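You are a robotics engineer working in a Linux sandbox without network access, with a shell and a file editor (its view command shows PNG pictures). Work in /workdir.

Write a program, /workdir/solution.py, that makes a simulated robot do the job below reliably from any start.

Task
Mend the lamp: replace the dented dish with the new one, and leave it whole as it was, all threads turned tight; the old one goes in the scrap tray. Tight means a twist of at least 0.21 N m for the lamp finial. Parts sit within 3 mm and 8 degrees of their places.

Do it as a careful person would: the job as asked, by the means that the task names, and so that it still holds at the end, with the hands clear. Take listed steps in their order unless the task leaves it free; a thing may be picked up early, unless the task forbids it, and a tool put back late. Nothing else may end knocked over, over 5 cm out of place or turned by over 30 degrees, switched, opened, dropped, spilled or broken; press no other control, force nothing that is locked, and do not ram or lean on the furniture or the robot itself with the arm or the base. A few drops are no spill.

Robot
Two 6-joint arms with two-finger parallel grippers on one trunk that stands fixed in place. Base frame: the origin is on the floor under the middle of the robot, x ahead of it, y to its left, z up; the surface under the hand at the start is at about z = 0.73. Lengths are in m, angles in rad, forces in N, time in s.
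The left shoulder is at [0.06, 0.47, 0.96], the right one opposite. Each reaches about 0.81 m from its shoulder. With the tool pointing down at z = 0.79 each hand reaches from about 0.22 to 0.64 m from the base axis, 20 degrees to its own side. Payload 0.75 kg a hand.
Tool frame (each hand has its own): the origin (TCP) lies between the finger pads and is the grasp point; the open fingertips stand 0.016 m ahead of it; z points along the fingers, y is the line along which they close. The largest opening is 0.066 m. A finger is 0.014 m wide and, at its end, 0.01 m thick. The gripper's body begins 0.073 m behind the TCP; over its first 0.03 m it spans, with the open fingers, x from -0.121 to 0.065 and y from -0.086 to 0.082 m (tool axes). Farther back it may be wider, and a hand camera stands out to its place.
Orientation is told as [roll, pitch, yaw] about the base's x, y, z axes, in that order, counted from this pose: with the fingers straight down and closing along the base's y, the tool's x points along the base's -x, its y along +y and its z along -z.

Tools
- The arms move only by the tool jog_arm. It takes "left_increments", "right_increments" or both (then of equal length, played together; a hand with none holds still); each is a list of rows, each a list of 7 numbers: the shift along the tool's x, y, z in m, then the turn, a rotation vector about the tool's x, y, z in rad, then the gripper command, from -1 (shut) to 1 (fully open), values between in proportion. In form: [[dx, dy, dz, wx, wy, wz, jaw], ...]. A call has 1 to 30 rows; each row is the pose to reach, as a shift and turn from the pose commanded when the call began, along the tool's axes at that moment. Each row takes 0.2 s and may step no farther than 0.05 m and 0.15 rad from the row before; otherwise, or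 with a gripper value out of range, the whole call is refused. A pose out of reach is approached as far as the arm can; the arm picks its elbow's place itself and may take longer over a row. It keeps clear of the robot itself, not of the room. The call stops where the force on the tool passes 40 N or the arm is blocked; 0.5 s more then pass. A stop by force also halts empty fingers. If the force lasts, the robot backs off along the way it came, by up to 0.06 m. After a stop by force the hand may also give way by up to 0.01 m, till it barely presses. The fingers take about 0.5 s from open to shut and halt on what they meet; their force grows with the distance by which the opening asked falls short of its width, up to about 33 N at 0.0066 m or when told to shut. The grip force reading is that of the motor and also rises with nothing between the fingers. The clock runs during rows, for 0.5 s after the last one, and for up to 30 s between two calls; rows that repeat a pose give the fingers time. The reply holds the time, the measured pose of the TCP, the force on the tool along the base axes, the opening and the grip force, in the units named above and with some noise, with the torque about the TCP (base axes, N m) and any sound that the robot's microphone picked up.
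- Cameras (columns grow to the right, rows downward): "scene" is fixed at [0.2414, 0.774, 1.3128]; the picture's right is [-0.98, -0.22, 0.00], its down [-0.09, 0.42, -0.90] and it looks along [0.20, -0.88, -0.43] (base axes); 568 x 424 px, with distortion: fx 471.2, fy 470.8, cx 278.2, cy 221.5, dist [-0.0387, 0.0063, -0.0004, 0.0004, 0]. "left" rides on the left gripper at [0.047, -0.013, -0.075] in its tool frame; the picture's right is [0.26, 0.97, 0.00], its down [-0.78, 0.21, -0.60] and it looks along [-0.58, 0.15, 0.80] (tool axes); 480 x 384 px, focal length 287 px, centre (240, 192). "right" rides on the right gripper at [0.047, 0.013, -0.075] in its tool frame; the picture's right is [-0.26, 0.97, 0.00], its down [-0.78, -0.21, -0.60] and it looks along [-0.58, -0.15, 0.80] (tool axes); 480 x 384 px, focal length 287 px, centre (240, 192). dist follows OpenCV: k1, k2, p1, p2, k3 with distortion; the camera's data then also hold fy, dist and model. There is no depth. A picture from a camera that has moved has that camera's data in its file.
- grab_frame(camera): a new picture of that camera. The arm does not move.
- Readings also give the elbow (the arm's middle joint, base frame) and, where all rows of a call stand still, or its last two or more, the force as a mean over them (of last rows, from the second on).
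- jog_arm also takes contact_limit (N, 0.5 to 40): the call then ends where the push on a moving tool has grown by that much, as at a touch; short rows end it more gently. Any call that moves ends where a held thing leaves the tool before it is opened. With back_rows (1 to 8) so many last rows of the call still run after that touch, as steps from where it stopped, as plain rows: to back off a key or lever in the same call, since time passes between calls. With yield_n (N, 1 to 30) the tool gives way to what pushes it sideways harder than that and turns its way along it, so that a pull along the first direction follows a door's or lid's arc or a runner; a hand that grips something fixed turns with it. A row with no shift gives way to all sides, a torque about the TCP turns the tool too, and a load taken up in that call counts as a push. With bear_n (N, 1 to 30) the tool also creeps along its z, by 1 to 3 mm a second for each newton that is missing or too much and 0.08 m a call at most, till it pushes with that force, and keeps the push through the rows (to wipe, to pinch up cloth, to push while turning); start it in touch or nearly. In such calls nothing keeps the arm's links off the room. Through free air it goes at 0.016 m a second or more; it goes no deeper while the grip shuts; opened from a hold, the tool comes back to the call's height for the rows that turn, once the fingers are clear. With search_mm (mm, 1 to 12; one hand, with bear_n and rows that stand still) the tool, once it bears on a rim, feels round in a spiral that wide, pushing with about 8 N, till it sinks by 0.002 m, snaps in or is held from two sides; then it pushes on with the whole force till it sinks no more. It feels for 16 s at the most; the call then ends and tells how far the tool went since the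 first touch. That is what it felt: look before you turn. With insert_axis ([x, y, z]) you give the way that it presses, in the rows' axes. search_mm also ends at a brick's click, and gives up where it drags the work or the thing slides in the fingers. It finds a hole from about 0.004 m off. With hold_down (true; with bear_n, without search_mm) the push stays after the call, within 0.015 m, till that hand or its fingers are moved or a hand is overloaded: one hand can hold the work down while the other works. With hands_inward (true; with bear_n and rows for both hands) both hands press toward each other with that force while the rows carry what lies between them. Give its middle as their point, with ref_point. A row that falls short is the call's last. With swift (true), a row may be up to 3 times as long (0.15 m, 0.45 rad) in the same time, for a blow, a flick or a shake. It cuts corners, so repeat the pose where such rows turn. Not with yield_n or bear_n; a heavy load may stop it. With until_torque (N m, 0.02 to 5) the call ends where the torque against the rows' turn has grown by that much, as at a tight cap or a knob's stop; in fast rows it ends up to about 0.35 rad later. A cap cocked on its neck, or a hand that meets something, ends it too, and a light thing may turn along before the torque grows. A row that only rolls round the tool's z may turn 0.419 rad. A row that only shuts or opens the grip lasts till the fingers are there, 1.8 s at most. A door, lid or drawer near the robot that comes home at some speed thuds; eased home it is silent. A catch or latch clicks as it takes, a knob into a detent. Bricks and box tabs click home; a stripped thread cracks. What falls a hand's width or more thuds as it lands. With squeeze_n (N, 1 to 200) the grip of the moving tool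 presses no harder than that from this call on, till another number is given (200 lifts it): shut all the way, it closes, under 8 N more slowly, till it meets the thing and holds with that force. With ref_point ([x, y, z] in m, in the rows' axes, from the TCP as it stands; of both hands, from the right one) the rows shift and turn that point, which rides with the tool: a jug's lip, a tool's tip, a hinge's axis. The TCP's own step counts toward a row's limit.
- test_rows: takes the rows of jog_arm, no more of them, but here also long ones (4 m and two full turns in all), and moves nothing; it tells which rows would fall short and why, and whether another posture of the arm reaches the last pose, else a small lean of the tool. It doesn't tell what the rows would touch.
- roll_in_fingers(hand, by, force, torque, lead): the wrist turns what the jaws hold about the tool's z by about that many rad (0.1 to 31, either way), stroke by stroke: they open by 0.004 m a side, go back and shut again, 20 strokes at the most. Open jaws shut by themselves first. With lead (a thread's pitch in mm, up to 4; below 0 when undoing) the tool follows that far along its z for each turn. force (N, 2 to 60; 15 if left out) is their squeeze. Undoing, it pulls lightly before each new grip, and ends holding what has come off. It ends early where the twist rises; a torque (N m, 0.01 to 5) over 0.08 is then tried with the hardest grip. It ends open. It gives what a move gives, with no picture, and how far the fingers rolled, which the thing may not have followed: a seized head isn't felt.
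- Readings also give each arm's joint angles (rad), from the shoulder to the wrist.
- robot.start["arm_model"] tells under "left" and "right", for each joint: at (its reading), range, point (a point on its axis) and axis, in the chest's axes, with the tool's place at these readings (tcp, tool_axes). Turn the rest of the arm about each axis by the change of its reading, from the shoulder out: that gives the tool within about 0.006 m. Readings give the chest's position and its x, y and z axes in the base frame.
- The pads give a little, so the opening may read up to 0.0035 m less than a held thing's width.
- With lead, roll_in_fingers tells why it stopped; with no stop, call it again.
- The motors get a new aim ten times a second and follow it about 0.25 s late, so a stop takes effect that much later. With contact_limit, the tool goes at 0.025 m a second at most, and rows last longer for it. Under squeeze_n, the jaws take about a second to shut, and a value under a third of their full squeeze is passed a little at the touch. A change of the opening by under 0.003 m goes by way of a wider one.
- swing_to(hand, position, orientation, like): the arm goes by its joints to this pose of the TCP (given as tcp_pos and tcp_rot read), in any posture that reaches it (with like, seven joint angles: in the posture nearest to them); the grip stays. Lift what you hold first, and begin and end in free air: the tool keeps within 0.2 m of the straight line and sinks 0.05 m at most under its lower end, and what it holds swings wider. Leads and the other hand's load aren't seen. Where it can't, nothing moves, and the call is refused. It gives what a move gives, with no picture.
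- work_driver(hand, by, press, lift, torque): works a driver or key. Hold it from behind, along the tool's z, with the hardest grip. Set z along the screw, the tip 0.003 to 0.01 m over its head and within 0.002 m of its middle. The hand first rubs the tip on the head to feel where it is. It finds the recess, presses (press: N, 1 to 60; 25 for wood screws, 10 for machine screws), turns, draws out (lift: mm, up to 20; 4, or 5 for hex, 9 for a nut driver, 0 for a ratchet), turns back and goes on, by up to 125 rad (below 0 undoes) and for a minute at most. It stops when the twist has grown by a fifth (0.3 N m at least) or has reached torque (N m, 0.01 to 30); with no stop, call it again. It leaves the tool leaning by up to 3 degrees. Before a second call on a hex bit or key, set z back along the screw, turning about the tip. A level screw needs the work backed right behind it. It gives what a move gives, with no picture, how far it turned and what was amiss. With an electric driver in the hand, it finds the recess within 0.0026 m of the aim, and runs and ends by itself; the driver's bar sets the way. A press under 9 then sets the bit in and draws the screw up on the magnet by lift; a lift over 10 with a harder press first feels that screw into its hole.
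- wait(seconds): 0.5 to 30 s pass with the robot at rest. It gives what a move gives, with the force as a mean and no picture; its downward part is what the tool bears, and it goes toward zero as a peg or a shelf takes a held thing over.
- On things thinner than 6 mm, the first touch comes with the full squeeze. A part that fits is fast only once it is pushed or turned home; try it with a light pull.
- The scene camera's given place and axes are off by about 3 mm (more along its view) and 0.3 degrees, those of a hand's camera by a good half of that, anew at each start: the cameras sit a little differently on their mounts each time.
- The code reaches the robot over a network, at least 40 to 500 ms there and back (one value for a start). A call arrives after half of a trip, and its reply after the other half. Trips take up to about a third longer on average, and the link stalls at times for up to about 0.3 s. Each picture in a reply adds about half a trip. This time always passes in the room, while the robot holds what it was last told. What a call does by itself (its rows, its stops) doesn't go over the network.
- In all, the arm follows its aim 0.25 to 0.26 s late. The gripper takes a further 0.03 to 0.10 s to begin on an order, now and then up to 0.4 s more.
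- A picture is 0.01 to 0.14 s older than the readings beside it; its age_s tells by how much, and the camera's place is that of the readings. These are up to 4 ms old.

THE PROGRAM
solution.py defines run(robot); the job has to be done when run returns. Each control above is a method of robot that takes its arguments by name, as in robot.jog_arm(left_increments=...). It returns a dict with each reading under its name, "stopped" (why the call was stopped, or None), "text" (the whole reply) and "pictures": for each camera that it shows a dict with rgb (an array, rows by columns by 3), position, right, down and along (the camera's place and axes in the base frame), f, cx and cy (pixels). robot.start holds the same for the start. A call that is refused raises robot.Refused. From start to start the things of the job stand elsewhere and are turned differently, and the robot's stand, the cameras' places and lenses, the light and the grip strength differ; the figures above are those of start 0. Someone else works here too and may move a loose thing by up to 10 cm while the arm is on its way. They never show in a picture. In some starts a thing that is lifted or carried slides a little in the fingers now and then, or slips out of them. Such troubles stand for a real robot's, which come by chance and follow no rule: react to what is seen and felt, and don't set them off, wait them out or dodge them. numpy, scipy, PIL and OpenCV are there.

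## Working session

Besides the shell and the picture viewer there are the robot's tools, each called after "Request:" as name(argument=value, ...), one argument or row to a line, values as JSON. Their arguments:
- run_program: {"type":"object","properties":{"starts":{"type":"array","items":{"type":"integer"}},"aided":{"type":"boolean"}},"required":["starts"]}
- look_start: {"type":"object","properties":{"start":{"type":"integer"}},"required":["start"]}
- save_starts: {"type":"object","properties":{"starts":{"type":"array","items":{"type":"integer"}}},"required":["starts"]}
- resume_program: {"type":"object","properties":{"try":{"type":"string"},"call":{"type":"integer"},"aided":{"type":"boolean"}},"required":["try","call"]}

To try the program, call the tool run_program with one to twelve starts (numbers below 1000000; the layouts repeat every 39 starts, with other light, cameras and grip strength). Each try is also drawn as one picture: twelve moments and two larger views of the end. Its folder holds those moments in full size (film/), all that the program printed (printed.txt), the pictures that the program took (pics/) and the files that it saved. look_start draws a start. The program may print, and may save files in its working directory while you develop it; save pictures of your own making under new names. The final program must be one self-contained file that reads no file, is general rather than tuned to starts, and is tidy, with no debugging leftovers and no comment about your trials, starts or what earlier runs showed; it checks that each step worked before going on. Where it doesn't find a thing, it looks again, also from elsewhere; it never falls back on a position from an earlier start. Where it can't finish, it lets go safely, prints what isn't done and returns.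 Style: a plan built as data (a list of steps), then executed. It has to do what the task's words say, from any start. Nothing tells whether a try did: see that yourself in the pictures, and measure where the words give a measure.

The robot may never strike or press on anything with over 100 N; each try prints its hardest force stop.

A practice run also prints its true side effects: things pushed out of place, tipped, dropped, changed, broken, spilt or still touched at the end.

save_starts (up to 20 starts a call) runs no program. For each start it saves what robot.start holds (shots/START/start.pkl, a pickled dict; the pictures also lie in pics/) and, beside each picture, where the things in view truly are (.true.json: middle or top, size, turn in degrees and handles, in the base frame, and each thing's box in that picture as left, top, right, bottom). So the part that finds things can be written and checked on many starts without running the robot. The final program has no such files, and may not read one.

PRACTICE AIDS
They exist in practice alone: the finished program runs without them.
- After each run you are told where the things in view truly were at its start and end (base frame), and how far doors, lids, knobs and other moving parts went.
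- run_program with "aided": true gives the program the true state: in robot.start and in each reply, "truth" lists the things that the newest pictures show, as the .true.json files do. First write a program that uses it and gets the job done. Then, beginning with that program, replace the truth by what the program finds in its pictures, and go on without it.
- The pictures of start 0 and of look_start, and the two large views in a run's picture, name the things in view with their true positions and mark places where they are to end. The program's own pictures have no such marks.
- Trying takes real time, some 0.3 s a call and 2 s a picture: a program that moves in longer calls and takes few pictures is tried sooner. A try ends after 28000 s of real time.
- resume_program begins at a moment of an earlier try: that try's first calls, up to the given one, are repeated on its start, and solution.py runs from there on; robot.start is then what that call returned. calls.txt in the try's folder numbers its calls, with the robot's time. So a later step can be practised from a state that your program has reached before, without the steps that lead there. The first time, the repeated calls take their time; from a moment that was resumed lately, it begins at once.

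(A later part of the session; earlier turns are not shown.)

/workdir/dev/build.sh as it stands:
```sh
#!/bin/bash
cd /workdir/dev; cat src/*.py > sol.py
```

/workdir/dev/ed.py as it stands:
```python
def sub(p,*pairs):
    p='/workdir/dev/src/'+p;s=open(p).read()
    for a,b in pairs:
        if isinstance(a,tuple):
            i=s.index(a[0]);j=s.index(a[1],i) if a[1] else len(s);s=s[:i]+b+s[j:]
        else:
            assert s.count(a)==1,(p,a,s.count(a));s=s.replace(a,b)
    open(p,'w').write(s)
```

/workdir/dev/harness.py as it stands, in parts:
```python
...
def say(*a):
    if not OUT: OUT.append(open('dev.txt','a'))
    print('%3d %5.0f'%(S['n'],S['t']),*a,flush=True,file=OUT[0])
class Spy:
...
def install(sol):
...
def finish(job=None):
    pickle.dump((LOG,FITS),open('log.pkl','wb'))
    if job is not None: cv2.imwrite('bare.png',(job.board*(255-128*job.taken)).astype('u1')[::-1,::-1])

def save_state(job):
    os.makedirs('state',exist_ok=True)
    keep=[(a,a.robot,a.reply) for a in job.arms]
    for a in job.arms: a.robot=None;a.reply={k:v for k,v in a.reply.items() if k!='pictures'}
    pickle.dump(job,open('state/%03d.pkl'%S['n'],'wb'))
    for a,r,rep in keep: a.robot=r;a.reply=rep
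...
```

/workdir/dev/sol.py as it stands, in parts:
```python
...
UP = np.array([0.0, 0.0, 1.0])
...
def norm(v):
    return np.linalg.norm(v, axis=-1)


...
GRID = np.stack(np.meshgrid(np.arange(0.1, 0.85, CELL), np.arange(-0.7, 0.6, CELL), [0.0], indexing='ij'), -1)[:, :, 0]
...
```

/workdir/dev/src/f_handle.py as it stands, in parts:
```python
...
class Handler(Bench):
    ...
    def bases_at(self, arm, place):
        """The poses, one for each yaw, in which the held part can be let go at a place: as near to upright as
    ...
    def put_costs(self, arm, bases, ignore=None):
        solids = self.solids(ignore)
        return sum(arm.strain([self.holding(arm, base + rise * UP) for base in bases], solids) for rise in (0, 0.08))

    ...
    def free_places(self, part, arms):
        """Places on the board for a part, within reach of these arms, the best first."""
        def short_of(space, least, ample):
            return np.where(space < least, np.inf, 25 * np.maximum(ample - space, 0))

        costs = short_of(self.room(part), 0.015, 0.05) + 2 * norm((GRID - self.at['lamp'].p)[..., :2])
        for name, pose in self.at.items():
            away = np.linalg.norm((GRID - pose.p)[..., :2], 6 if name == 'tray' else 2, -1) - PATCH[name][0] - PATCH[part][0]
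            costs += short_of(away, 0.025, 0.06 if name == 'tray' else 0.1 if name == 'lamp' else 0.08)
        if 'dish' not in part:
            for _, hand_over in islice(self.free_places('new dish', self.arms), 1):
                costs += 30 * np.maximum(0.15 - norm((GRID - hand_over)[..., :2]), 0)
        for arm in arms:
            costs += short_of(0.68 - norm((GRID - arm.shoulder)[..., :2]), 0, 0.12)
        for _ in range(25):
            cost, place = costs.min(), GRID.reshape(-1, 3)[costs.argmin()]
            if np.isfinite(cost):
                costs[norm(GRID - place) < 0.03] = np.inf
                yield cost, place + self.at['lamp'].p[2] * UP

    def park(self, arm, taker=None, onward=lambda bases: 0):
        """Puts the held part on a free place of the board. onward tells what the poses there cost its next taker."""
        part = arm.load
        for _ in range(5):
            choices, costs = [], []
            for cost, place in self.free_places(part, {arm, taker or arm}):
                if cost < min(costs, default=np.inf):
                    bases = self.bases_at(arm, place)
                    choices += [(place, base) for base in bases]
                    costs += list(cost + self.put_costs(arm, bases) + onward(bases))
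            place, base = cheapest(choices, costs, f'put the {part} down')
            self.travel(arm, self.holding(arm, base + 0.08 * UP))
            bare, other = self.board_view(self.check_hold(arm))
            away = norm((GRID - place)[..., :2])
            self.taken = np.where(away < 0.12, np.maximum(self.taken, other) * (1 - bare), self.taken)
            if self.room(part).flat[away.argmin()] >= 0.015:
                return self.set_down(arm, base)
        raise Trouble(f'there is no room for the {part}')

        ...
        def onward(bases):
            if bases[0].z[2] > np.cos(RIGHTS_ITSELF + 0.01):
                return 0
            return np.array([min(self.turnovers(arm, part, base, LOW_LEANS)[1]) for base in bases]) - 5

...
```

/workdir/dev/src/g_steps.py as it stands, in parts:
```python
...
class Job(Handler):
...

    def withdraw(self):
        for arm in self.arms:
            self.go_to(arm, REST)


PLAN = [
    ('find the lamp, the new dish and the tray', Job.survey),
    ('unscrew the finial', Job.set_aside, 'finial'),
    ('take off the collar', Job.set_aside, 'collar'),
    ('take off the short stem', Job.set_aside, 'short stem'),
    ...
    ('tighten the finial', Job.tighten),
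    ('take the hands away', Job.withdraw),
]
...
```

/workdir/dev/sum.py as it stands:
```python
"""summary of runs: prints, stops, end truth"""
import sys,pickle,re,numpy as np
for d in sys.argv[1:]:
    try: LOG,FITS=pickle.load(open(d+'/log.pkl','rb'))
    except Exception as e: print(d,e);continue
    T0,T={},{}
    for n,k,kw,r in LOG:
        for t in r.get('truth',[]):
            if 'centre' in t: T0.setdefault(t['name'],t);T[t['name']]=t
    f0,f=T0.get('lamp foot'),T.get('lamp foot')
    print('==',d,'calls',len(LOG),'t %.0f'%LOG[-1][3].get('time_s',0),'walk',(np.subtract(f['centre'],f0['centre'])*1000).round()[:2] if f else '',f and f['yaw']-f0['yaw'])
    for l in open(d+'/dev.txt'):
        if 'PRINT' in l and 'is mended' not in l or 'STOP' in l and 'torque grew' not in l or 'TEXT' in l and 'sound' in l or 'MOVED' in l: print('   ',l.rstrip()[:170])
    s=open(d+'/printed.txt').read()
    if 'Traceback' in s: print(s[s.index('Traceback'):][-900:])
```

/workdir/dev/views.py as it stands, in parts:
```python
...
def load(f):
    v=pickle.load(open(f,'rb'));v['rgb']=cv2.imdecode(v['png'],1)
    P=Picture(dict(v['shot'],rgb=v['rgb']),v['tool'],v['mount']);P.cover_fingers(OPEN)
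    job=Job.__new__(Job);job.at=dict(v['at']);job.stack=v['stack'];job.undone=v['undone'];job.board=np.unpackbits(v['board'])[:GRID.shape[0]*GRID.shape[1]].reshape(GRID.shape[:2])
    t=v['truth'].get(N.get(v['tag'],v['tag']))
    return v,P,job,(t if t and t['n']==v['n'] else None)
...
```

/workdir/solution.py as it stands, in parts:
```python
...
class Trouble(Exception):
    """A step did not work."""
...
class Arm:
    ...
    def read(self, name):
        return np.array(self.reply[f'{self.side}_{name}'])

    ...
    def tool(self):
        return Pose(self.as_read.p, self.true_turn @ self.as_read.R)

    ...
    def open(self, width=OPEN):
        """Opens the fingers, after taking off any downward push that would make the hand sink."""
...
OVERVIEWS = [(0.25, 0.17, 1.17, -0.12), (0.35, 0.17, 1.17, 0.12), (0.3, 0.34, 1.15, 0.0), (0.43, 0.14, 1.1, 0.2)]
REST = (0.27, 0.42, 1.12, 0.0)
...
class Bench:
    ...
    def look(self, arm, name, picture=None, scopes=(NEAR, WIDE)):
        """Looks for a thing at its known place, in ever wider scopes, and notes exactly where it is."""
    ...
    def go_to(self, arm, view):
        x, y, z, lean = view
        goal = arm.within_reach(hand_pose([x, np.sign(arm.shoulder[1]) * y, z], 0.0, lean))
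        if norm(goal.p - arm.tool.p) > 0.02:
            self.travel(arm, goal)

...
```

```bash
cd /workdir/dev; cat > /tmp/e1.py <<'EOF'
from ed import sub
sub('f_handle.py',("""        for _ in range(25):
            cost, place = costs.min(), GRID.reshape(-1, 3)[costs.argmin()]
            if np.isfinite(cost):
                costs[norm(GRID - place) < 0.03] = np.inf
                yield cost, place + self.at['lamp'].p[2] * UP
""","""        while np.isfinite(costs.min()):
            cost, place = costs.min(), GRID.reshape(-1, 3)[costs.argmin()]
            costs[norm(GRID - place) < 0.025] = np.inf
            yield cost, place + self.at['lamp'].p[2] * UP
"""),
("""                if cost < min(costs, default=np.inf):
                    bases = self.bases_at(arm, place)
                    choices += [(place, base) for base in bases]
                    costs += list(cost + self.put_costs(arm, bases) + onward(bases))
""","""                if cost > min(costs, default=np.inf):
                    break
                bases = self.bases_at(arm, place)
                choices += [(place, base) for base in bases]
                costs += list(cost + self.put_costs(arm, bases) + onward(bases))
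"""))
EOF
PYTHONPATH=. python /tmp/e1.py; bash build.sh; cd ..; (OMP_NUM_THREADS=1 python dev/mock.py 29 & OMP_NUM_THREADS=1 python dev/mock.py 22; wait); cat dev/reach.py | head -30
```

```text
29 ok t=510 calls=195 pics=57 cpu=57 fin:l0.00 ^10 [0.32 0.24 gap 56] col:l0.00 ^20 [0.31 0.17 gap 27] sho:l0.00 ^10 [0.34 0.29 gap 25] den:l0.00 ^34 [0.47 0.24 gap -132] new:r0.40 ^3 sho:l0.00 ^3 col:l0.00 ^2 fin:l0.00 ^3
22 ok t=983 calls=341 pics=96 cpu=59 fin:r0.28 ^10 [0.52 -0.30 gap 120] col:r0.20 ^10 [0.42 -0.36 gap 72] sho:r0.20 ^10 [0.31 -0.11 gap 65] den:r0.20 ^10 [0.37 0.03 gap 80] den:l0.00 [0.46 0.23 gap -132] new:r0.20 ^4 sho:r0.20 ^3 col:r0.20 ^4 fin:r0.28 ^3
import pickle,json,numpy as np
def truth(s):
    T={}
    for c in ('left','right','scene'):
        for t in json.load(open(f'shots/{s}/pics/000_{c}.true.json'))['things']:
            if 'centre' in t: T[t['name']]=t
    return T
if __name__=='__main__':
  for s in range(39):
    T=truth(s); d=pickle.load(open(f'shots/{s}/start.pkl','rb'))
    L=np.array([.06,.47]);R=np.array([.06,-.47])
    f=lambda n,S: np.linalg.norm(np.array(T[n]['centre'][:2])-S) if n in T else np.nan
    b=np.array(T['red work board']['centre'][:2]) if 'red work board' in T else np.array([np.nan]*2)
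    print(s,'lamp R %.3f L %.3f | dish R %.3f | tray R %.3f L %.3f'%(f('lamp foot',R),f('lamp foot',L),f('dish',R),f('scrap tray',R),f('scrap tray',L)),'lamp-board',(np.array(T['lamp foot']['centre'][:2])-b).round(3),'dish-board',(np.array(T['dish']['centre'][:2])-b).round(3), d['left_tcp_pos'],d['right_tcp_pos'], T.get('leaflet',''))
```

```bash
cd /workdir/dev; cat > /tmp/e1.py <<'EOF'
from ed import sub
sub('g_steps.py',("""    def withdraw(self):
        for arm in self.arms:
            self.go_to(arm, REST)
""","""    def withdraw(self):
        for arm in sorted(self.arms, key=lambda arm: abs(arm.tool.p[1])):
            self.go_to(arm, OVERVIEWS[0])

    def stand_back(self):
        self.withdraw()
        if not any(self.look(arm, 'lamp') for arm in self.arms):
            raise Trouble('the lamp does not show whole in its place')
"""),("('take the hands away', Job.withdraw),","('take the hands away and look the lamp over', Job.stand_back),"))
EOF
PYTHONPATH=. python /tmp/e1.py; bash build.sh
cat > driver.py <<'EOF'
import sys,os,traceback,pickle,json; sys.path.insert(0,'/workdir/dev')
import numpy as np
import harness as H, sol
def layout(robot):
    L=json.load(open('/workdir/dev/layouts.json'))
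    v=np.r_[robot.start['left_tcp_pos'],robot.start['right_tcp_pos']]
    return int(np.argmin(np.abs(np.array(L)-v).sum(1)))
def run(robot):
    n=layout(robot);cfg=json.load(open('/workdir/dev/slips.json'));slips=dict(cfg.get(str(n),{}))
    H.install(sol); robot=H.Spy(robot); jobs=[]
    H.say('layout',n,slips,os.getcwd())
    init=sol.Job.__init__
    def keep(s,r): init(s,r); jobs.append(s);H.S['job']=s
    sol.Job.__init__=keep
    att=sol.attempt;names=[p[0] for p in sol.PLAN]
    def attempt(robot,name,*a):
        H.say('=====',name); H.finish(jobs[0]); H.save_state(jobs[0])
        H.S['slip']=slips.pop(str(names.index(name)),None) if name in names else None
        return att(robot,name,*a)
    sol.attempt=attempt
    def traced(name):
        f=getattr(sol.Job,name)
        def g(s,*a,**k):
            H.say('>>',name,*[getattr(x,'side',x) for x in a if isinstance(x,(str,sol.Arm))]);return f(s,*a,**k)
        setattr(sol.Job,name,g)
    for name in 'recover review_top find inspect stand_up pick park set_down onto_rod onto_thread check_top'.split(): traced(name)
    sol.print=lambda *a:(H.say('PRINT',*a),print(H.S['n'],*a))
    try: sol.run(robot)
    except Exception: traceback.print_exc(file=sys.stdout)
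    H.finish(jobs[0])
EOF
cd ..; python - <<'EOF'
import pickle,json,numpy as np
L=[]
for n in range(39):
    s=pickle.load(open(f'shots/{n}/start.pkl','rb'));L.append(list(s['left_tcp_pos'])+list(s['right_tcp_pos']))
json.dump([[float(x) for x in l] for l in L],open('dev/layouts.json','w'))
L=np.array(L);D=np.abs(L[:,None]-L).sum(2)+np.eye(39);print(D.min())
# steps: 1 finial off,2 collar off,3 stem off,4 dented,5 new,6 stem on,7 collar on,8 finial on
json.dump({'0':{'1':.13,'3':.2,'7':.18},'3':{'2':.12,'4':.22,'8':.16},'5':{'3':.16,'5':.16,'6':.2},'10':{'1':.1,'2':.16,'7':.12},'12':{'6':.13,'8':.22,'4':.26},'2':{'2':.11,'5':.22,'6':.16}},open('dev/slips.json','w'))
EOF
cp dev/driver.py solution.py; python - <<'EOF'
import sys;sys.path.insert(0,'/workdir/dev')
import harness as H
print(open('/workdir/dev/harness.py').read().count('def accept'))
EOF
```

```text
0.004599999999999924
1
```

```bash
cd /workdir; python - <<'EOF'
import json,numpy as np
L=np.array(json.load(open('dev/layouts.json')));D=np.abs(L[:,None]-L).sum(2)+np.eye(39)
print([(i,j,round(D[i,j],3)) for i in range(39) for j in range(i) if D[i,j]<.03])
EOF
```

```text
[(7, 6, np.float64(0.019)), (15, 13, np.float64(0.013)), (16, 11, np.float64(0.007)), (22, 3, np.float64(0.014)), (29, 11, np.float64(0.005)), (29, 16, np.float64(0.01)), (30, 19, np.float64(0.026)), (38, 10, np.float64(0.023))]
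```

Request:
run_program(
  starts=[16,22,25,11,28,31,0,3,5,10,12,2],
  aided=true,
)

```text
start 16: the program ran to its end; ended at 1738 s after 702 calls; force stops 0; side effects: none; picture: runs/032_start16/film.png
truly, at the start (base frame, m): lamp foot middle [0.409, 0.009, 0.847], turned -107.0 degrees; long stem middle [0.409, 0.009, 0.818], turned -107.0 degrees; dish middle [0.32, -0.141, 0.765], turned -21.0 degrees; short stem middle [0.409, 0.009, 0.905], turned -107.0 degrees; lotus collar middle [0.409, 0.009, 0.932], turned -107.0 degrees; lamp finial middle [0.409, 0.009, 0.967], turned -107.0 degrees; dented dish middle [0.409, 0.009, 0.867], turned -107.0 degrees; scrap tray top [0.419, 0.208, 0.749], turned -90.0 degrees; scrap tray middle [0.419, 0.208, 0.757], turned -90.0 degrees; red work board middle [0.403, -0.067, 0.737], turned -90.0 degrees
truly, at the end (base frame, m): lamp foot middle [0.43, 0.015, 0.847], turned -109.0 degrees; long stem middle [0.431, 0.015, 0.818], turned -108.0 degrees; dish middle [0.431, 0.015, 0.867], turned -35.0 degrees; short stem middle [0.431, 0.015, 0.905], turned -145.0 degrees; lotus collar middle [0.43, 0.015, 0.932], turned -106.0 degrees; lamp finial middle [0.43, 0.015, 0.967], turned -144.0 degrees; dented dish middle [0.418, 0.205, 0.769], turned -79.0 degrees; scrap tray top [0.42, 0.209, 0.749], turned -90.0 degrees
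702 The lamp is mended.

start 22: the program ran to its end; ended at 1763 s after 787 calls; force stops 0; side effects: none; picture: runs/032_start22/film.png
truly, at the start (base frame, m): lamp foot middle [0.514, -0.106, 0.847], turned -146.0 degrees; long stem middle [0.514, -0.106, 0.818], turned -146.0 degrees; dish middle [0.336, -0.243, 0.765], turned 159.0 degrees; short stem middle [0.514, -0.106, 0.905], turned -146.0 degrees; lotus collar middle [0.514, -0.106, 0.932], turned -146.0 degrees; lamp finial middle [0.514, -0.106, 0.967], turned -146.0 degrees; dented dish middle [0.514, -0.106, 0.867], turned -146.0 degrees; scrap tray top [0.456, 0.234, 0.749], turned -89.0 degrees; red work board middle [0.444, -0.041, 0.737], turned -89.0 degrees; scrap tray middle [0.456, 0.234, 0.757], turned -89.0 degrees
truly, at the end (base frame, m): lamp foot middle [0.522, -0.105, 0.847], turned -144.0 degrees; long stem middle [0.522, -0.105, 0.818], turned -144.0 degrees; dish middle [0.522, -0.105, 0.867], turned 72.0 degrees; short stem middle [0.522, -0.105, 0.905], turned -144.0 degrees; lotus collar middle [0.522, -0.105, 0.932], turned -144.0 degrees; lamp finial middle [0.522, -0.105, 0.967], turned -149.0 degrees; dented dish middle [0.457, 0.234, 0.769], turned -77.0 degrees; scrap tray top [0.457, 0.235, 0.749], turned -89.0 degrees
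787 The lamp is mended.

start 25: the program ran to its end; ended at 1551 s after 735 calls; force stops 0; side effects: none; picture: runs/032_start25/film.png
truly, at the start (base frame, m): lamp foot middle [0.342, 0.002, 0.847], turned -111.0 degrees; long stem middle [0.342, 0.002, 0.818], turned -111.0 degrees; dish middle [0.378, -0.265, 0.765], turned -48.0 degrees; short stem middle [0.342, 0.002, 0.905], turned -111.0 degrees; lotus collar middle [0.342, 0.002, 0.932], turned -111.0 degrees; lamp finial middle [0.342, 0.002, 0.967], turned -111.0 degrees; dented dish middle [0.342, 0.002, 0.867], turned -111.0 degrees; scrap tray top [0.456, 0.252, 0.749], turned -90.0 degrees; red work board middle [0.441, -0.023, 0.737], turned -90.0 degrees; scrap tray middle [0.456, 0.252, 0.757], turned -90.0 degrees
truly, at the end (base frame, m): lamp foot middle [0.354, 0.01, 0.847], turned -113.0 degrees; long stem middle [0.354, 0.01, 0.818], turned -113.0 degrees; dish middle [0.354, 0.01, 0.867], turned -42.0 degrees; short stem middle [0.354, 0.01, 0.905], turned -114.0 degrees; lotus collar middle [0.354, 0.01, 0.932], turned -114.0 degrees; lamp finial middle [0.354, 0.01, 0.967], turned -127.0 degrees; dented dish middle [0.456, 0.251, 0.769], turned -73.0 degrees; scrap tray top [0.457, 0.253, 0.749], turned -90.0 degrees
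735 The lamp is mended.

start 11: the program ran to its end; ended at 1865 s after 778 calls; force stops 0; side effects: none; picture: runs/032_start11/film.png
truly, at the start (base frame, m): lamp foot middle [0.439, 0.04, 0.847], turned -100.0 degrees; long stem middle [0.439, 0.04, 0.818], turned -100.0 degrees; dish middle [0.463, -0.269, 0.765], turned 41.0 degrees; short stem middle [0.439, 0.04, 0.905], turned -100.0 degrees; lotus collar middle [0.439, 0.04, 0.932], turned -100.0 degrees; lamp finial middle [0.439, 0.04, 0.967], turned -100.0 degrees; dented dish middle [0.439, 0.04, 0.867], turned -100.0 degrees; scrap tray top [0.468, 0.232, 0.749], turned -90.0 degrees; scrap tray middle [0.468, 0.232, 0.757], turned -90.0 degrees; red work board middle [0.453, -0.043, 0.737], turned -90.0 degrees
truly, at the end (base frame, m): lamp foot middle [0.465, 0.034, 0.847], turned -119.0 degrees; long stem middle [0.465, 0.035, 0.818], turned -118.0 degrees; dish middle [0.465, 0.035, 0.867], turned 169.0 degrees; short stem middle [0.465, 0.035, 0.905], turned 133.0 degrees; lotus collar middle [0.465, 0.035, 0.932], turned -122.0 degrees; lamp finial middle [0.465, 0.034, 0.967], turned -94.0 degrees; dented dish middle [0.468, 0.23, 0.769], turned -75.0 degrees; scrap tray top [0.469, 0.231, 0.749], turned -90.0 degrees
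435 Could not screw on the finial: the finial slipped out of the fingers
735 Could not take the hands away and look the lamp over: the lamp does not show whole in its place
746 Could not take the hands away and look the lamp over: the lamp does not show whole in its place
757 Could not take the hands away and look the lamp over: the lamp does not show whole in its place
768 Could not take the hands away and look the lamp over: the lamp does not show whole in its place
778 The lamp is mended.

start 28: the program ran to its end; ended at 1958 s after 1031 calls; force stops 0; side effects: none; picture: runs/032_start28/film.png
truly, at the start (base frame, m): lamp foot middle [0.475, -0.065, 0.847], turned -112.0 degrees; long stem middle [0.475, -0.065, 0.818], turned -112.0 degrees; dish middle [0.329, -0.308, 0.765], turned -178.0 degrees; short stem middle [0.475, -0.065, 0.905], turned -112.0 degrees; lotus collar middle [0.475, -0.065, 0.932], turned -112.0 degrees; lamp finial middle [0.475, -0.065, 0.967], turned -112.0 degrees; dented dish middle [0.475, -0.065, 0.867], turned -112.0 degrees; scrap tray top [0.469, 0.167, 0.749], turned -90.0 degrees; red work board middle [0.452, -0.108, 0.737], turned -90.0 degrees; scrap tray middle [0.469, 0.167, 0.757], turned -90.0 degrees
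truly, at the end (base frame, m): lamp foot middle [0.427, 0.026, 0.847], turned -156.0 degrees; long stem middle [0.428, 0.026, 0.818], turned -157.0 degrees; dish middle [0.428, 0.026, 0.867], turned 58.0 degrees; short stem middle [0.428, 0.026, 0.905], turned -159.0 degrees; lotus collar middle [0.428, 0.026, 0.932], turned -159.0 degrees; dented dish middle [0.468, 0.164, 0.769], turned 160.0 degrees; scrap tray top [0.471, 0.168, 0.749], turned -91.0 degrees
739 Could not tighten the finial: the finial is not between the fingers
777 Could not tighten the finial: the finial is not between the fingers
845 Could not tighten the finial: the finial is not between the fingers
932 Could not tighten the finial: the finial is not between the fingers
974 Could not tighten the finial: the finial is not between the fingers
1031 The lamp is mended.

start 31: the program ran to its end; ended at 1880 s after 837 calls; force stops 0; side effects: none; picture: runs/032_start31/film.png
truly, at the start (base frame, m): lamp foot middle [0.445, 0.04, 0.847], turned -110.0 degrees; long stem middle [0.445, 0.04, 0.818], turned -110.0 degrees; dish middle [0.423, -0.141, 0.765], turned 104.0 degrees; short stem middle [0.445, 0.04, 0.905], turned -110.0 degrees; lotus collar middle [0.445, 0.04, 0.932], turned -110.0 degrees; lamp finial middle [0.445, 0.04, 0.967], turned -110.0 degrees; dented dish middle [0.445, 0.04, 0.867], turned -110.0 degrees; scrap tray top [0.472, 0.233, 0.749], turned -90.0 degrees; scrap tray middle [0.472, 0.233, 0.757], turned -90.0 degrees; red work board middle [0.457, -0.042, 0.737], turned -90.0 degrees
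truly, at the end (base frame, m): lamp foot middle [0.432, 0.037, 0.847], turned -110.0 degrees; long stem middle [0.432, 0.037, 0.818], turned -108.0 degrees; dish middle [0.432, 0.037, 0.867], turned 107.0 degrees; short stem middle [0.432, 0.037, 0.905], turned -57.0 degrees; lotus collar middle [0.432, 0.037, 0.932], turned -79.0 degrees; lamp finial middle [0.432, 0.037, 0.967], turned -22.0 degrees; dented dish middle [0.48, 0.229, 0.769], turned -35.0 degrees; scrap tray top [0.473, 0.233, 0.749], turned -90.0 degrees
837 The lamp is mended.

start 0: the program ran to its end; ended at 752 s after 314 calls; force stops 0; side effects: ol neck on the floor; picture: runs/032_start0/film.png
truly, at the start (base frame, m): lamp foot middle [0.403, -0.126, 0.847], turned -45.0 degrees; long stem middle [0.403, -0.126, 0.818], turned -45.0 degrees; dish middle [0.57, -0.162, 0.765], turned -94.0 degrees; short stem middle [0.403, -0.126, 0.905], turned -45.0 degrees; lotus collar middle [0.403, -0.126, 0.932], turned -45.0 degrees; lamp finial middle [0.403, -0.126, 0.967], turned -45.0 degrees; dented dish middle [0.403, -0.126, 0.867], turned -45.0 degrees; scrap tray top [0.512, 0.16, 0.749], turned -90.0 degrees; red work board middle [0.499, -0.115, 0.737], turned -90.0 degrees; scrap tray middle [0.512, 0.16, 0.757], turned -90.0 degrees
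truly, at the end (base frame, m): lamp foot middle [0.41, -0.125, 0.847], turned -37.0 degrees; long stem middle [0.41, -0.125, 0.818], turned -37.0 degrees; dish middle [0.57, -0.162, 0.765], turned -94.0 degrees; lotus collar middle [0.362, -0.2, 0.754], turned -51.0 degrees; lamp finial middle [0.484, -0.296, 0.771], turned -51.0 degrees; dented dish middle [0.41, -0.125, 0.867], turned -37.0 degrees; scrap tray top [0.512, 0.16, 0.749], turned -90.0 degrees
93 Could not unscrew the finial: the finial slipped out of the fingers
135 Could not take off the collar: the collar slipped out of the fingers
158 Could not take off the short stem: the short stem slipped out of the fingers
183 Could not take off the short stem: the short stem is nowhere to be seen
208 Could not take off the short stem: the short stem is nowhere to be seen
233 Could not take off the short stem: the short stem is nowhere to be seen
258 Could not take off the short stem: the short stem is nowhere to be seen
283 Could not take off the short stem: the short stem is nowhere to be seen
308 Could not take off the short stem: the short stem is nowhere to be seen
314 Not done: take off the short stem; lay the dented dish in the tray; put on the new dish; put on the short stem; put on the collar; screw on the finial; tighten the finial; take the hands away and look the lamp over

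start 3: the program ran to its end; ended at 358 s after 170 calls; force stops 0; side effects: none; picture: runs/032_start3/film.png
truly, at the start (base frame, m): lamp foot middle [0.359, -0.101, 0.847], turned -91.0 degrees; long stem middle [0.359, -0.101, 0.818], turned -91.0 degrees; dish middle [0.398, -0.337, 0.765], turned -44.0 degrees; short stem middle [0.359, -0.101, 0.905], turned -91.0 degrees; lotus collar middle [0.359, -0.101, 0.932], turned -91.0 degrees; lamp finial middle [0.359, -0.101, 0.967], turned -91.0 degrees; dented dish middle [0.359, -0.101, 0.867], turned -91.0 degrees; scrap tray top [0.417, 0.249, 0.749], turned -90.0 degrees; red work board middle [0.402, -0.026, 0.737], turned -90.0 degrees; scrap tray middle [0.417, 0.249, 0.757], turned -90.0 degrees
truly, at the end (base frame, m): lamp foot middle [0.364, -0.101, 0.847], turned -87.0 degrees; long stem middle [0.364, -0.101, 0.818], turned -87.0 degrees; dish middle [0.398, -0.337, 0.765], turned -43.0 degrees; short stem middle [0.364, -0.101, 0.905], turned -87.0 degrees; lotus collar middle [0.307, -0.16, 0.754], turned -20.0 degrees; lamp finial middle [0.52, -0.223, 0.771], turned 47.0 degrees; dented dish middle [0.364, -0.101, 0.867], turned -87.0 degrees; scrap tray top [0.417, 0.249, 0.749], turned -90.0 degrees
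116 Could not take off the collar: the collar slipped out of the fingers
128 Could not take off the collar: there is no way to get at the collar
135 Could not take off the collar: there is no way to get at the collar
142 Could not take off the collar: there is no way to get at the collar
149 Could not take off the collar: there is no way to get at the collar
156 Could not take off the collar: there is no way to get at the collar
163 Could not take off the collar: there is no way to get at the collar
170 Not done: take off the collar; take off the short stem; lay the dented dish in the tray; put on the new dish; put on the short stem; put on the collar; screw on the finial; tighten the finial; take the hands away and look the lamp over

start 5: the program ran to its end; ended at 1017 s after 426 calls; force stops 0; side effects: none; picture: runs/032_start5/film.png
truly, at the start (base frame, m): lamp foot middle [0.332, -0.145, 0.847], turned -130.0 degrees; long stem middle [0.332, -0.145, 0.818], turned -130.0 degrees; dish middle [0.431, -0.344, 0.765], turned -108.0 degrees; short stem middle [0.332, -0.145, 0.905], turned -130.0 degrees; lotus collar middle [0.332, -0.145, 0.932], turned -130.0 degrees; lamp finial middle [0.332, -0.145, 0.967], turned -130.0 degrees; dented dish middle [0.332, -0.145, 0.867], turned -130.0 degrees; scrap tray top [0.406, 0.085, 0.749], turned -89.0 degrees; scrap tray middle [0.406, 0.085, 0.757], turned -89.0 degrees; red work board middle [0.395, -0.19, 0.737], turned -89.0 degrees; leaflet middle [0.707, -0.17, 0.863], turned -88.0 degrees
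truly, at the end (base frame, m): lamp foot middle [0.337, -0.135, 0.847], turned -143.0 degrees; long stem middle [0.338, -0.135, 0.818], turned -143.0 degrees; dish middle [0.338, -0.135, 0.867], turned 73.0 degrees; short stem middle [0.338, -0.135, 0.905], turned -19.0 degrees; lotus collar middle [0.338, -0.135, 0.932], turned -139.0 degrees; lamp finial middle [0.337, -0.135, 0.967], turned -57.0 degrees; dented dish middle [0.405, 0.092, 0.769], turned -103.0 degrees; scrap tray top [0.406, 0.085, 0.749], turned -89.0 degrees
127 Could not take off the short stem: the short stem slipped out of the fingers
194 Could not put on the new dish: the new dish slipped out of the fingers
246 Could not put on the short stem: the short stem slipped out of the fingers
426 The lamp is mended.

start 10: the program ran to its end; ended at 516 s after 262 calls; force stops 0; side effects: none; picture: runs/032_start10/film.png
truly, at the start (base frame, m): lamp foot middle [0.399, -0.088, 0.847], turned -62.0 degrees; long stem middle [0.399, -0.088, 0.818], turned -62.0 degrees; dish middle [0.356, -0.273, 0.765], turned -42.0 degrees; short stem middle [0.399, -0.088, 0.905], turned -62.0 degrees; lotus collar middle [0.399, -0.088, 0.932], turned -62.0 degrees; lamp finial middle [0.399, -0.088, 0.967], turned -62.0 degrees; dented dish middle [0.399, -0.088, 0.867], turned -62.0 degrees; scrap tray top [0.456, 0.244, 0.749], turned -89.0 degrees; red work board middle [0.444, -0.031, 0.737], turned -89.0 degrees; scrap tray middle [0.456, 0.244, 0.757], turned -89.0 degrees
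truly, at the end (base frame, m): lamp foot middle [0.395, -0.088, 0.847], turned -57.0 degrees; long stem middle [0.395, -0.088, 0.818], turned -57.0 degrees; dish middle [0.356, -0.273, 0.765], turned -42.0 degrees; short stem middle [0.395, -0.088, 0.905], turned -57.0 degrees; lotus collar middle [0.395, -0.088, 0.932], turned -57.0 degrees; lamp finial middle [0.65, -0.092, 0.742], turned 159.0 degrees; dented dish middle [0.395, -0.088, 0.867], turned -57.0 degrees; scrap tray top [0.456, 0.244, 0.749], turned -89.0 degrees
106 Could not unscrew the finial: the finial slipped out of the fingers
131 Could not unscrew the finial: the finial is nowhere to be seen
156 Could not unscrew the finial: the finial is nowhere to be seen
181 Could not unscrew the finial: the finial is nowhere to be seen
206 Could not unscrew the finial: the finial is nowhere to be seen
231 Could not unscrew the finial: the finial is nowhere to be seen
256 Could not unscrew the finial: the finial is nowhere to be seen
262 Not done: unscrew the finial; take off the collar; take off the short stem; lay the dented dish in the tray; put on the new dish; put on the short stem; put on the collar; screw on the finial; tighten the finial; take the hands away and look the lamp over

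start 12: the program ran to its end; ended at 1002 s after 435 calls; force stops 0; side effects: none; picture: runs/032_start12/film.png
truly, at the start (base frame, m): lamp foot middle [0.452, -0.11, 0.847], turned -138.0 degrees; long stem middle [0.452, -0.11, 0.818], turned -138.0 degrees; dish middle [0.476, -0.331, 0.765], turned 8.0 degrees; short stem middle [0.452, -0.11, 0.905], turned -138.0 degrees; lotus collar middle [0.452, -0.11, 0.932], turned -138.0 degrees; lamp finial middle [0.452, -0.11, 0.967], turned -138.0 degrees; dented dish middle [0.452, -0.11, 0.867], turned -138.0 degrees; scrap tray top [0.467, 0.099, 0.749], turned -90.0 degrees; scrap tray middle [0.467, 0.099, 0.757], turned -90.0 degrees; red work board middle [0.452, -0.176, 0.737], turned -90.0 degrees
truly, at the end (base frame, m): lamp foot middle [0.453, -0.107, 0.847], turned -142.0 degrees; long stem middle [0.453, -0.108, 0.818], turned -142.0 degrees; dish middle [0.453, -0.108, 0.867], turned 146.0 degrees; short stem middle [0.453, -0.108, 0.905], turned 1.0 degrees; lotus collar middle [0.453, -0.108, 0.932], turned -144.0 degrees; lamp finial middle [0.453, -0.107, 0.967], turned -85.0 degrees; dented dish middle [0.466, 0.094, 0.769], turned -170.0 degrees; scrap tray top [0.467, 0.099, 0.749], turned -90.0 degrees
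160 Could not lay the dented dish in the tray: the dented dish slipped out of the fingers
232 Could not put on the short stem: the short stem slipped out of the fingers
293 Could not screw on the finial: the finial slipped out of the fingers
435 The lamp is mended.

start 2: the program ran to its end; ended at 894 s after 408 calls; force stops 0; side effects: none; picture: runs/032_start2/film.png
truly, at the start (base frame, m): lamp foot middle [0.306, 0.107, 0.847], turned -101.0 degrees; long stem middle [0.306, 0.107, 0.818], turned -101.0 degrees; dish middle [0.395, -0.204, 0.765], turned 179.0 degrees; short stem middle [0.306, 0.107, 0.905], turned -101.0 degrees; lotus collar middle [0.306, 0.107, 0.932], turned -101.0 degrees; lamp finial middle [0.306, 0.107, 0.967], turned -101.0 degrees; dented dish middle [0.306, 0.107, 0.867], turned -101.0 degrees; scrap tray top [0.355, 0.31, 0.749], turned -89.0 degrees; red work board middle [0.343, 0.035, 0.737], turned -89.0 degrees; scrap tray middle [0.355, 0.31, 0.757], turned -89.0 degrees
truly, at the end (base frame, m): lamp foot middle [0.311, 0.105, 0.847], turned -107.0 degrees; long stem middle [0.312, 0.105, 0.818], turned -108.0 degrees; dish middle [0.312, 0.105, 0.867], turned -179.0 degrees; short stem middle [0.312, 0.105, 0.905], turned 57.0 degrees; lotus collar middle [0.312, 0.105, 0.932], turned -104.0 degrees; lamp finial middle [0.311, 0.105, 0.967], turned -13.0 degrees; dented dish middle [0.355, 0.312, 0.769], turned -80.0 degrees; scrap tray top [0.356, 0.309, 0.749], turned -89.0 degrees
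95 Could not take off the collar: the collar slipped out of the fingers
187 Could not put on the new dish: the new dish slipped out of the fingers
239 Could not put on the short stem: the short stem slipped out of the fingers
408 The lamp is mended.
```

```bash
cd /workdir; python dev/sum.py runs/032_* | cut -c1-150; head -1 runs/032_start3/dev.txt
```

```text
== runs/032_start0 calls 314 t 752 walk [7. 1.] 8.0
     93   231 STOP the held thing left the tool (injected)
     93   231 PRINT Could not unscrew the finial: the finial slipped out of the fingers
    135   347 STOP stopped in row 10 (right hand): the held thing left the tool; the commanded pose is now the measured one
    135   347 PRINT Could not take off the collar: the collar slipped out of the fingers
    158   409 STOP the held thing left the tool (injected)
    158   409 PRINT Could not take off the short stem: the short stem slipped out of the fingers
    183   463 PRINT Could not take off the short stem: the short stem is nowhere to be seen
    208   518 PRINT Could not take off the short stem: the short stem is nowhere to be seen
    233   574 PRINT Could not take off the short stem: the short stem is nowhere to be seen
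    258   630 PRINT Could not take off the short stem: the short stem is nowhere to be seen
    283   684 PRINT Could not take off the short stem: the short stem is nowhere to be seen
    308   740 PRINT Could not take off the short stem: the short stem is nowhere to be seen
    314   752 PRINT Not done: take off the short stem; lay the dented dish in the tray; put on the new dish; put on the short stem; put on the collar;
== runs/032_start10 calls 262 t 516 walk [-4.  0.] 5.0
    106   225 STOP the held thing left the tool (injected)
    106   225 PRINT Could not unscrew the finial: the finial slipped out of the fingers
    131   275 PRINT Could not unscrew the finial: the finial is nowhere to be seen
    156   321 PRINT Could not unscrew the finial: the finial is nowhere to be seen
    181   368 PRINT Could not unscrew the finial: the finial is nowhere to be seen
    206   414 PRINT Could not unscrew the finial: the finial is nowhere to be seen
    231   460 PRINT Could not unscrew the finial: the finial is nowhere to be seen
    256   506 PRINT Could not unscrew the finial: the finial is nowhere to be seen
    262   516 PRINT Not done: unscrew the finial; take off the collar; take off the short stem; lay the dented dish in the tray; put on the new dish; 
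== runs/032_start11 calls 778 t 0 walk [26. -6.] -19.0
    420  1034 STOP stopped in row 3 (left hand): it sank and bears again, or is held from two sides; the commanded pose is now th
    435  1065 STOP stopped in row 10 (left hand): the held thing left the tool; the commanded pose is now the measured one
    435  1065 PRINT Could not screw on the finial: the finial slipped out of the fingers
    735  1743 PRINT Could not take the hands away and look the lamp over: the lamp does not show whole in its place
    746  1774 PRINT Could not take the hands away and look the lamp over: the lamp does not show whole in its place
    757  1804 PRINT Could not take the hands away and look the lamp over: the lamp does not show whole in its place
    768  1834 PRINT Could not take the hands away and look the lamp over: the lamp does not show whole in its place
== runs/032_start12 calls 435 t 0 walk [1. 3.] -4.0
    160   369 STOP the held thing left the tool (injected)
    160   369 PRINT Could not lay the dented dish in the tray: the dented dish slipped out of the fingers
    232   556 STOP the held thing left the tool (injected)
    232   556 PRINT Could not put on the short stem: the short stem slipped out of the fingers
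    293   733 PRINT Could not screw on the finial: the finial slipped out of the fingers
== runs/032_start16 calls 702 t 0 walk [21.  6.] -2.0
    350   881 STOP stopped in row 3 (left hand): it sank and bears again, or is held from two sides; the commanded pose is now th
    400  1024 STOP stopped in row 3 (right hand): it sank and bears again, or is held from two sides; the commanded pose is now t
== runs/032_start2 calls 408 t 0 walk [ 5. -2.] -6.0
     95   218 STOP the held thing left the tool (injected)
     95   218 PRINT Could not take off the collar: the collar slipped out of the fingers
    187   416 STOP the held thing left the tool (injected)
    187   416 PRINT Could not put on the new dish: the new dish slipped out of the fingers
    224   512 STOP stopped in row 3 (left hand): it sank and bears again, or is held from two sides; the commanded pose is now th
    239   543 STOP the held thing left the tool (injected)
    239   543 PRINT Could not put on the short stem: the short stem slipped out of the fingers
    290   688 STOP stopped in row 3 (left hand): it sank and bears again, or is held from two sides; the commanded pose is now th
== runs/032_start22 calls 787 t 0 walk [8. 1.] 2.0
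== runs/032_start25 calls 735 t 0 walk [12.  8.] -2.0
    409   882 STOP stopped in row 3 (right hand): it sank and bears again, or is held from two sides; the commanded pose is now t
== runs/032_start28 calls 1031 t 0 walk [-48.  91.] -44.0
    432   955 STOP stopped in row 3 (right hand): it sank and bears again, or is held from two sides; the commanded pose is now t
    739  1570 PRINT Could not tighten the finial: the finial is not between the fingers
    777  1617 PRINT Could not tighten the finial: the finial is not between the fingers
    844  1699 TRUTH MOVED lamp foot [0.495, -0.005, 0.847] [0.454, -0.008, 0.847]
    845  1699 PRINT Could not tighten the finial: the finial is not between the fingers
    849  1707 TRUTH MOVED lamp foot [0.454, -0.008, 0.847] [0.448, -0.017, 0.847]
    932  1813 PRINT Could not tighten the finial: the finial is not between the fingers
    973  1868 TRUTH MOVED lamp foot [0.443, 0.022, 0.847] [0.425, 0.027, 0.847]
    974  1868 PRINT Could not tighten the finial: the finial is not between the fingers
== runs/032_start3 calls 170 t 358 walk [5. 0.] 4.0
    116   260 STOP the held thing left the tool (injected)
    116   260 PRINT Could not take off the collar: the collar slipped out of the fingers
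    128   288 PRINT Could not take off the collar: there is no way to get at the collar
    135   302 PRINT Could not take off the collar: there is no way to get at the collar
    142   312 PRINT Could not take off the collar: there is no way to get at the collar
    149   323 PRINT Could not take off the collar: there is no way to get at the collar
    156   334 PRINT Could not take off the collar: there is no way to get at the collar
    163   344 PRINT Could not take off the collar: there is no way to get at the collar
    170   358 PRINT Not done: take off the collar; take off the short stem; lay the dented dish in the tray; put on the new dish; put on the short ste
== runs/032_start31 calls 837 t 0 walk [-13.  -3.] 0.0
== runs/032_start5 calls 426 t 0 walk [ 5. 10.] -13.0
    127   308 STOP the held thing left the tool (injected)
    127   308 PRINT Could not take off the short stem: the short stem slipped out of the fingers
    194   468 STOP the held thing left the tool (injected)
    194   468 PRINT Could not put on the new dish: the new dish slipped out of the fingers
    246   626 STOP the held thing left the tool (injected)
    246   626 PRINT Could not put on the short stem: the short stem slipped out of the fingers
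    293   755 STOP stopped in row 3 (right hand): it sank and bears again, or is held from two sides; the commanded pose is now t
  0     0 layout 3 {'2': 0.12, '4': 0.22, '8': 0.16} /workdir/runs/032_start3
```

```bash
cd /workdir; awk '$1>=690 && $1<=790' runs/032_start28/dev.txt | cut -c1-170
```

```text
698  1509   fit foot+foot+longs+dented+short+collar+finial 0.58 842 d [0.3 0.9 0.1] [ 0.1 -0.1 -0.3] 0.7s
698  1509  seen r lamp [492.3 -52.1 741.4] err [-0.7  2.9 -4.1] E [2.  3.1 0. ]
705  1528 STOP stopped in row 19 (right hand): the torque grew by the amount asked; the commanded pose is now the measured on
708  1532 ===== tighten the finial
710  1536   fit foot+foot+longs+dented+short+collar+finial 0.61 466 d [1.  3.5 3.3] [ 0.2 -0.2  0.3] 0.6s
710  1536  seen r lamp [492.5 -49.8 744.5] err [-1.5  5.2 -1. ] E [ 1.7  3.3 -0. ]
712  1540   fit foot+foot+longs+dented+short+collar+finial 0.55 690 d [-0.9  0.2  0.3] [-0.1  0.1  0.3] 0.7s
712  1540  seen r lamp [491.9 -49.3 744.8] err [-2.1  5.7 -0.7] E [ 1.8  3.2 -0. ]
715  1544   fit foot+foot+longs+dented+short+collar+finial 0.60 734 d [ 0.1 -2.5 -3. ] [ 0.1  0.  -0.4] 0.6s
715  1544  seen r lamp [492.1 -52.  741.8] err [-1.9  3.  -3.7] E [ 1.7  3.2 -0. ]
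739  1570   fit foot+foot+longs+dented+short+collar+finial 0.53 888 d [-0.4 12.   0.4] [ -0.3   0.1 -14.1] 0.8s
739  1570  seen r lamp [492.1 -39.2 742.2] err [-1.9  2.8 -3.3] E [2.  3.1 0. ]
739  1570 PRINT Could not tighten the finial: the finial is not between the fingers
739  1570 ===== tighten the finial
739  1570 >> recover
744  1577 >> review_top finial
745  1581 >> check_top right finial
746  1581   fit foot+foot+longs+dented+short+collar 0.52 328 d [0.7 1.6 3.1] [ 0.3  0.2 -0.8] 0.3s
746  1581   fit foot+foot+longs+dented+short+collar+finial 0.59 468 d [2.5 2.6 2.1] [ 0.4 -0.3 -1.2] 0.4s
746  1581  seen r lamp [492.8 -38.7 744. ] err [-1.2  3.3 -1.5] E [ 1.6  3.4 -0. ]
748  1585   fit foot+foot+longs+dented+short+collar+finial 0.63 414 d [-1.2  1.3  0.1] [-0.   0.1  1.5] 0.4s
748  1585  seen r lamp [492.  -37.4 744.1] err [-2.   4.6 -1.4] E [ 1.6  3.3 -0. ]
750  1588   fit foot+foot+longs+dented+short+collar+finial 0.51 729 d [-0.8  0.2  0.6] [-0.1  0.1  0.7] 0.5s
750  1588  seen r lamp [491.6 -37.  744.7] err [-2.4  5.  -0.8] E [ 1.6  3.2 -0. ]
754  1594   fit foot+foot+longs+dented+short+collar+finial 0.60 702 d [-0.2 -3.6 -3.1] [-0.3  0.1 -1.5] 0.5s
754  1594  seen r lamp [491.7 -39.5 741.6] err [-2.3  2.5 -3.9] E [1.9 3.2 0. ]
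777  1617   fit foot+foot+longs+dented+short+collar+finial 0.52 880 d [ 1.2 11.9  0. ] [ -0.2   0.  -14.1] 0.6s
777  1617  seen r lamp [493.1 -27.  741.7] err [-1.9  3.  -3.8] E [2.1 3.1 0. ]
777  1617 PRINT Could not tighten the finial: the finial is not between the fingers
777  1617 ===== tighten the finial
777  1617 >> recover
782  1623 >> review_top finial
783  1628 >> check_top right finial
784  1628   fit foot+foot+longs+dented+short+collar 0.57 336 d [1.3 3.8 3.4] [ 0.4 -0.1 -0.6] 0.4s
784  1628   fit foot+foot+longs+dented+short+collar+finial 0.62 473 d [2.2 4.2 3. ] [ 0.5 -0.4 -0.6] 0.5s
784  1628  seen r lamp [493.3 -25.3 744.2] err [-1.7  4.7 -1.3] E [ 1.6  3.5 -0. ]
786  1631   fit foot+foot+longs+dented+short+collar+finial 0.62 423 d [-1.1  1.6  0.2] [0.1 0.1 0.5] 0.5s
786  1631  seen r lamp [492.7 -24.1 744.4] err [-2.3  5.9 -1.1] E [ 1.5  3.4 -0. ]
788  1634   fit foot+foot+longs+dented+short+collar+finial 0.55 627 d [-0.8  0.7  0.6] [ 0.1 -0.   0.7] 0.6s
788  1634  seen r lamp [491.8 -23.7 744.9] err [-3.2  6.3 -0.6] E [ 1.4  3.4 -0. ]
```

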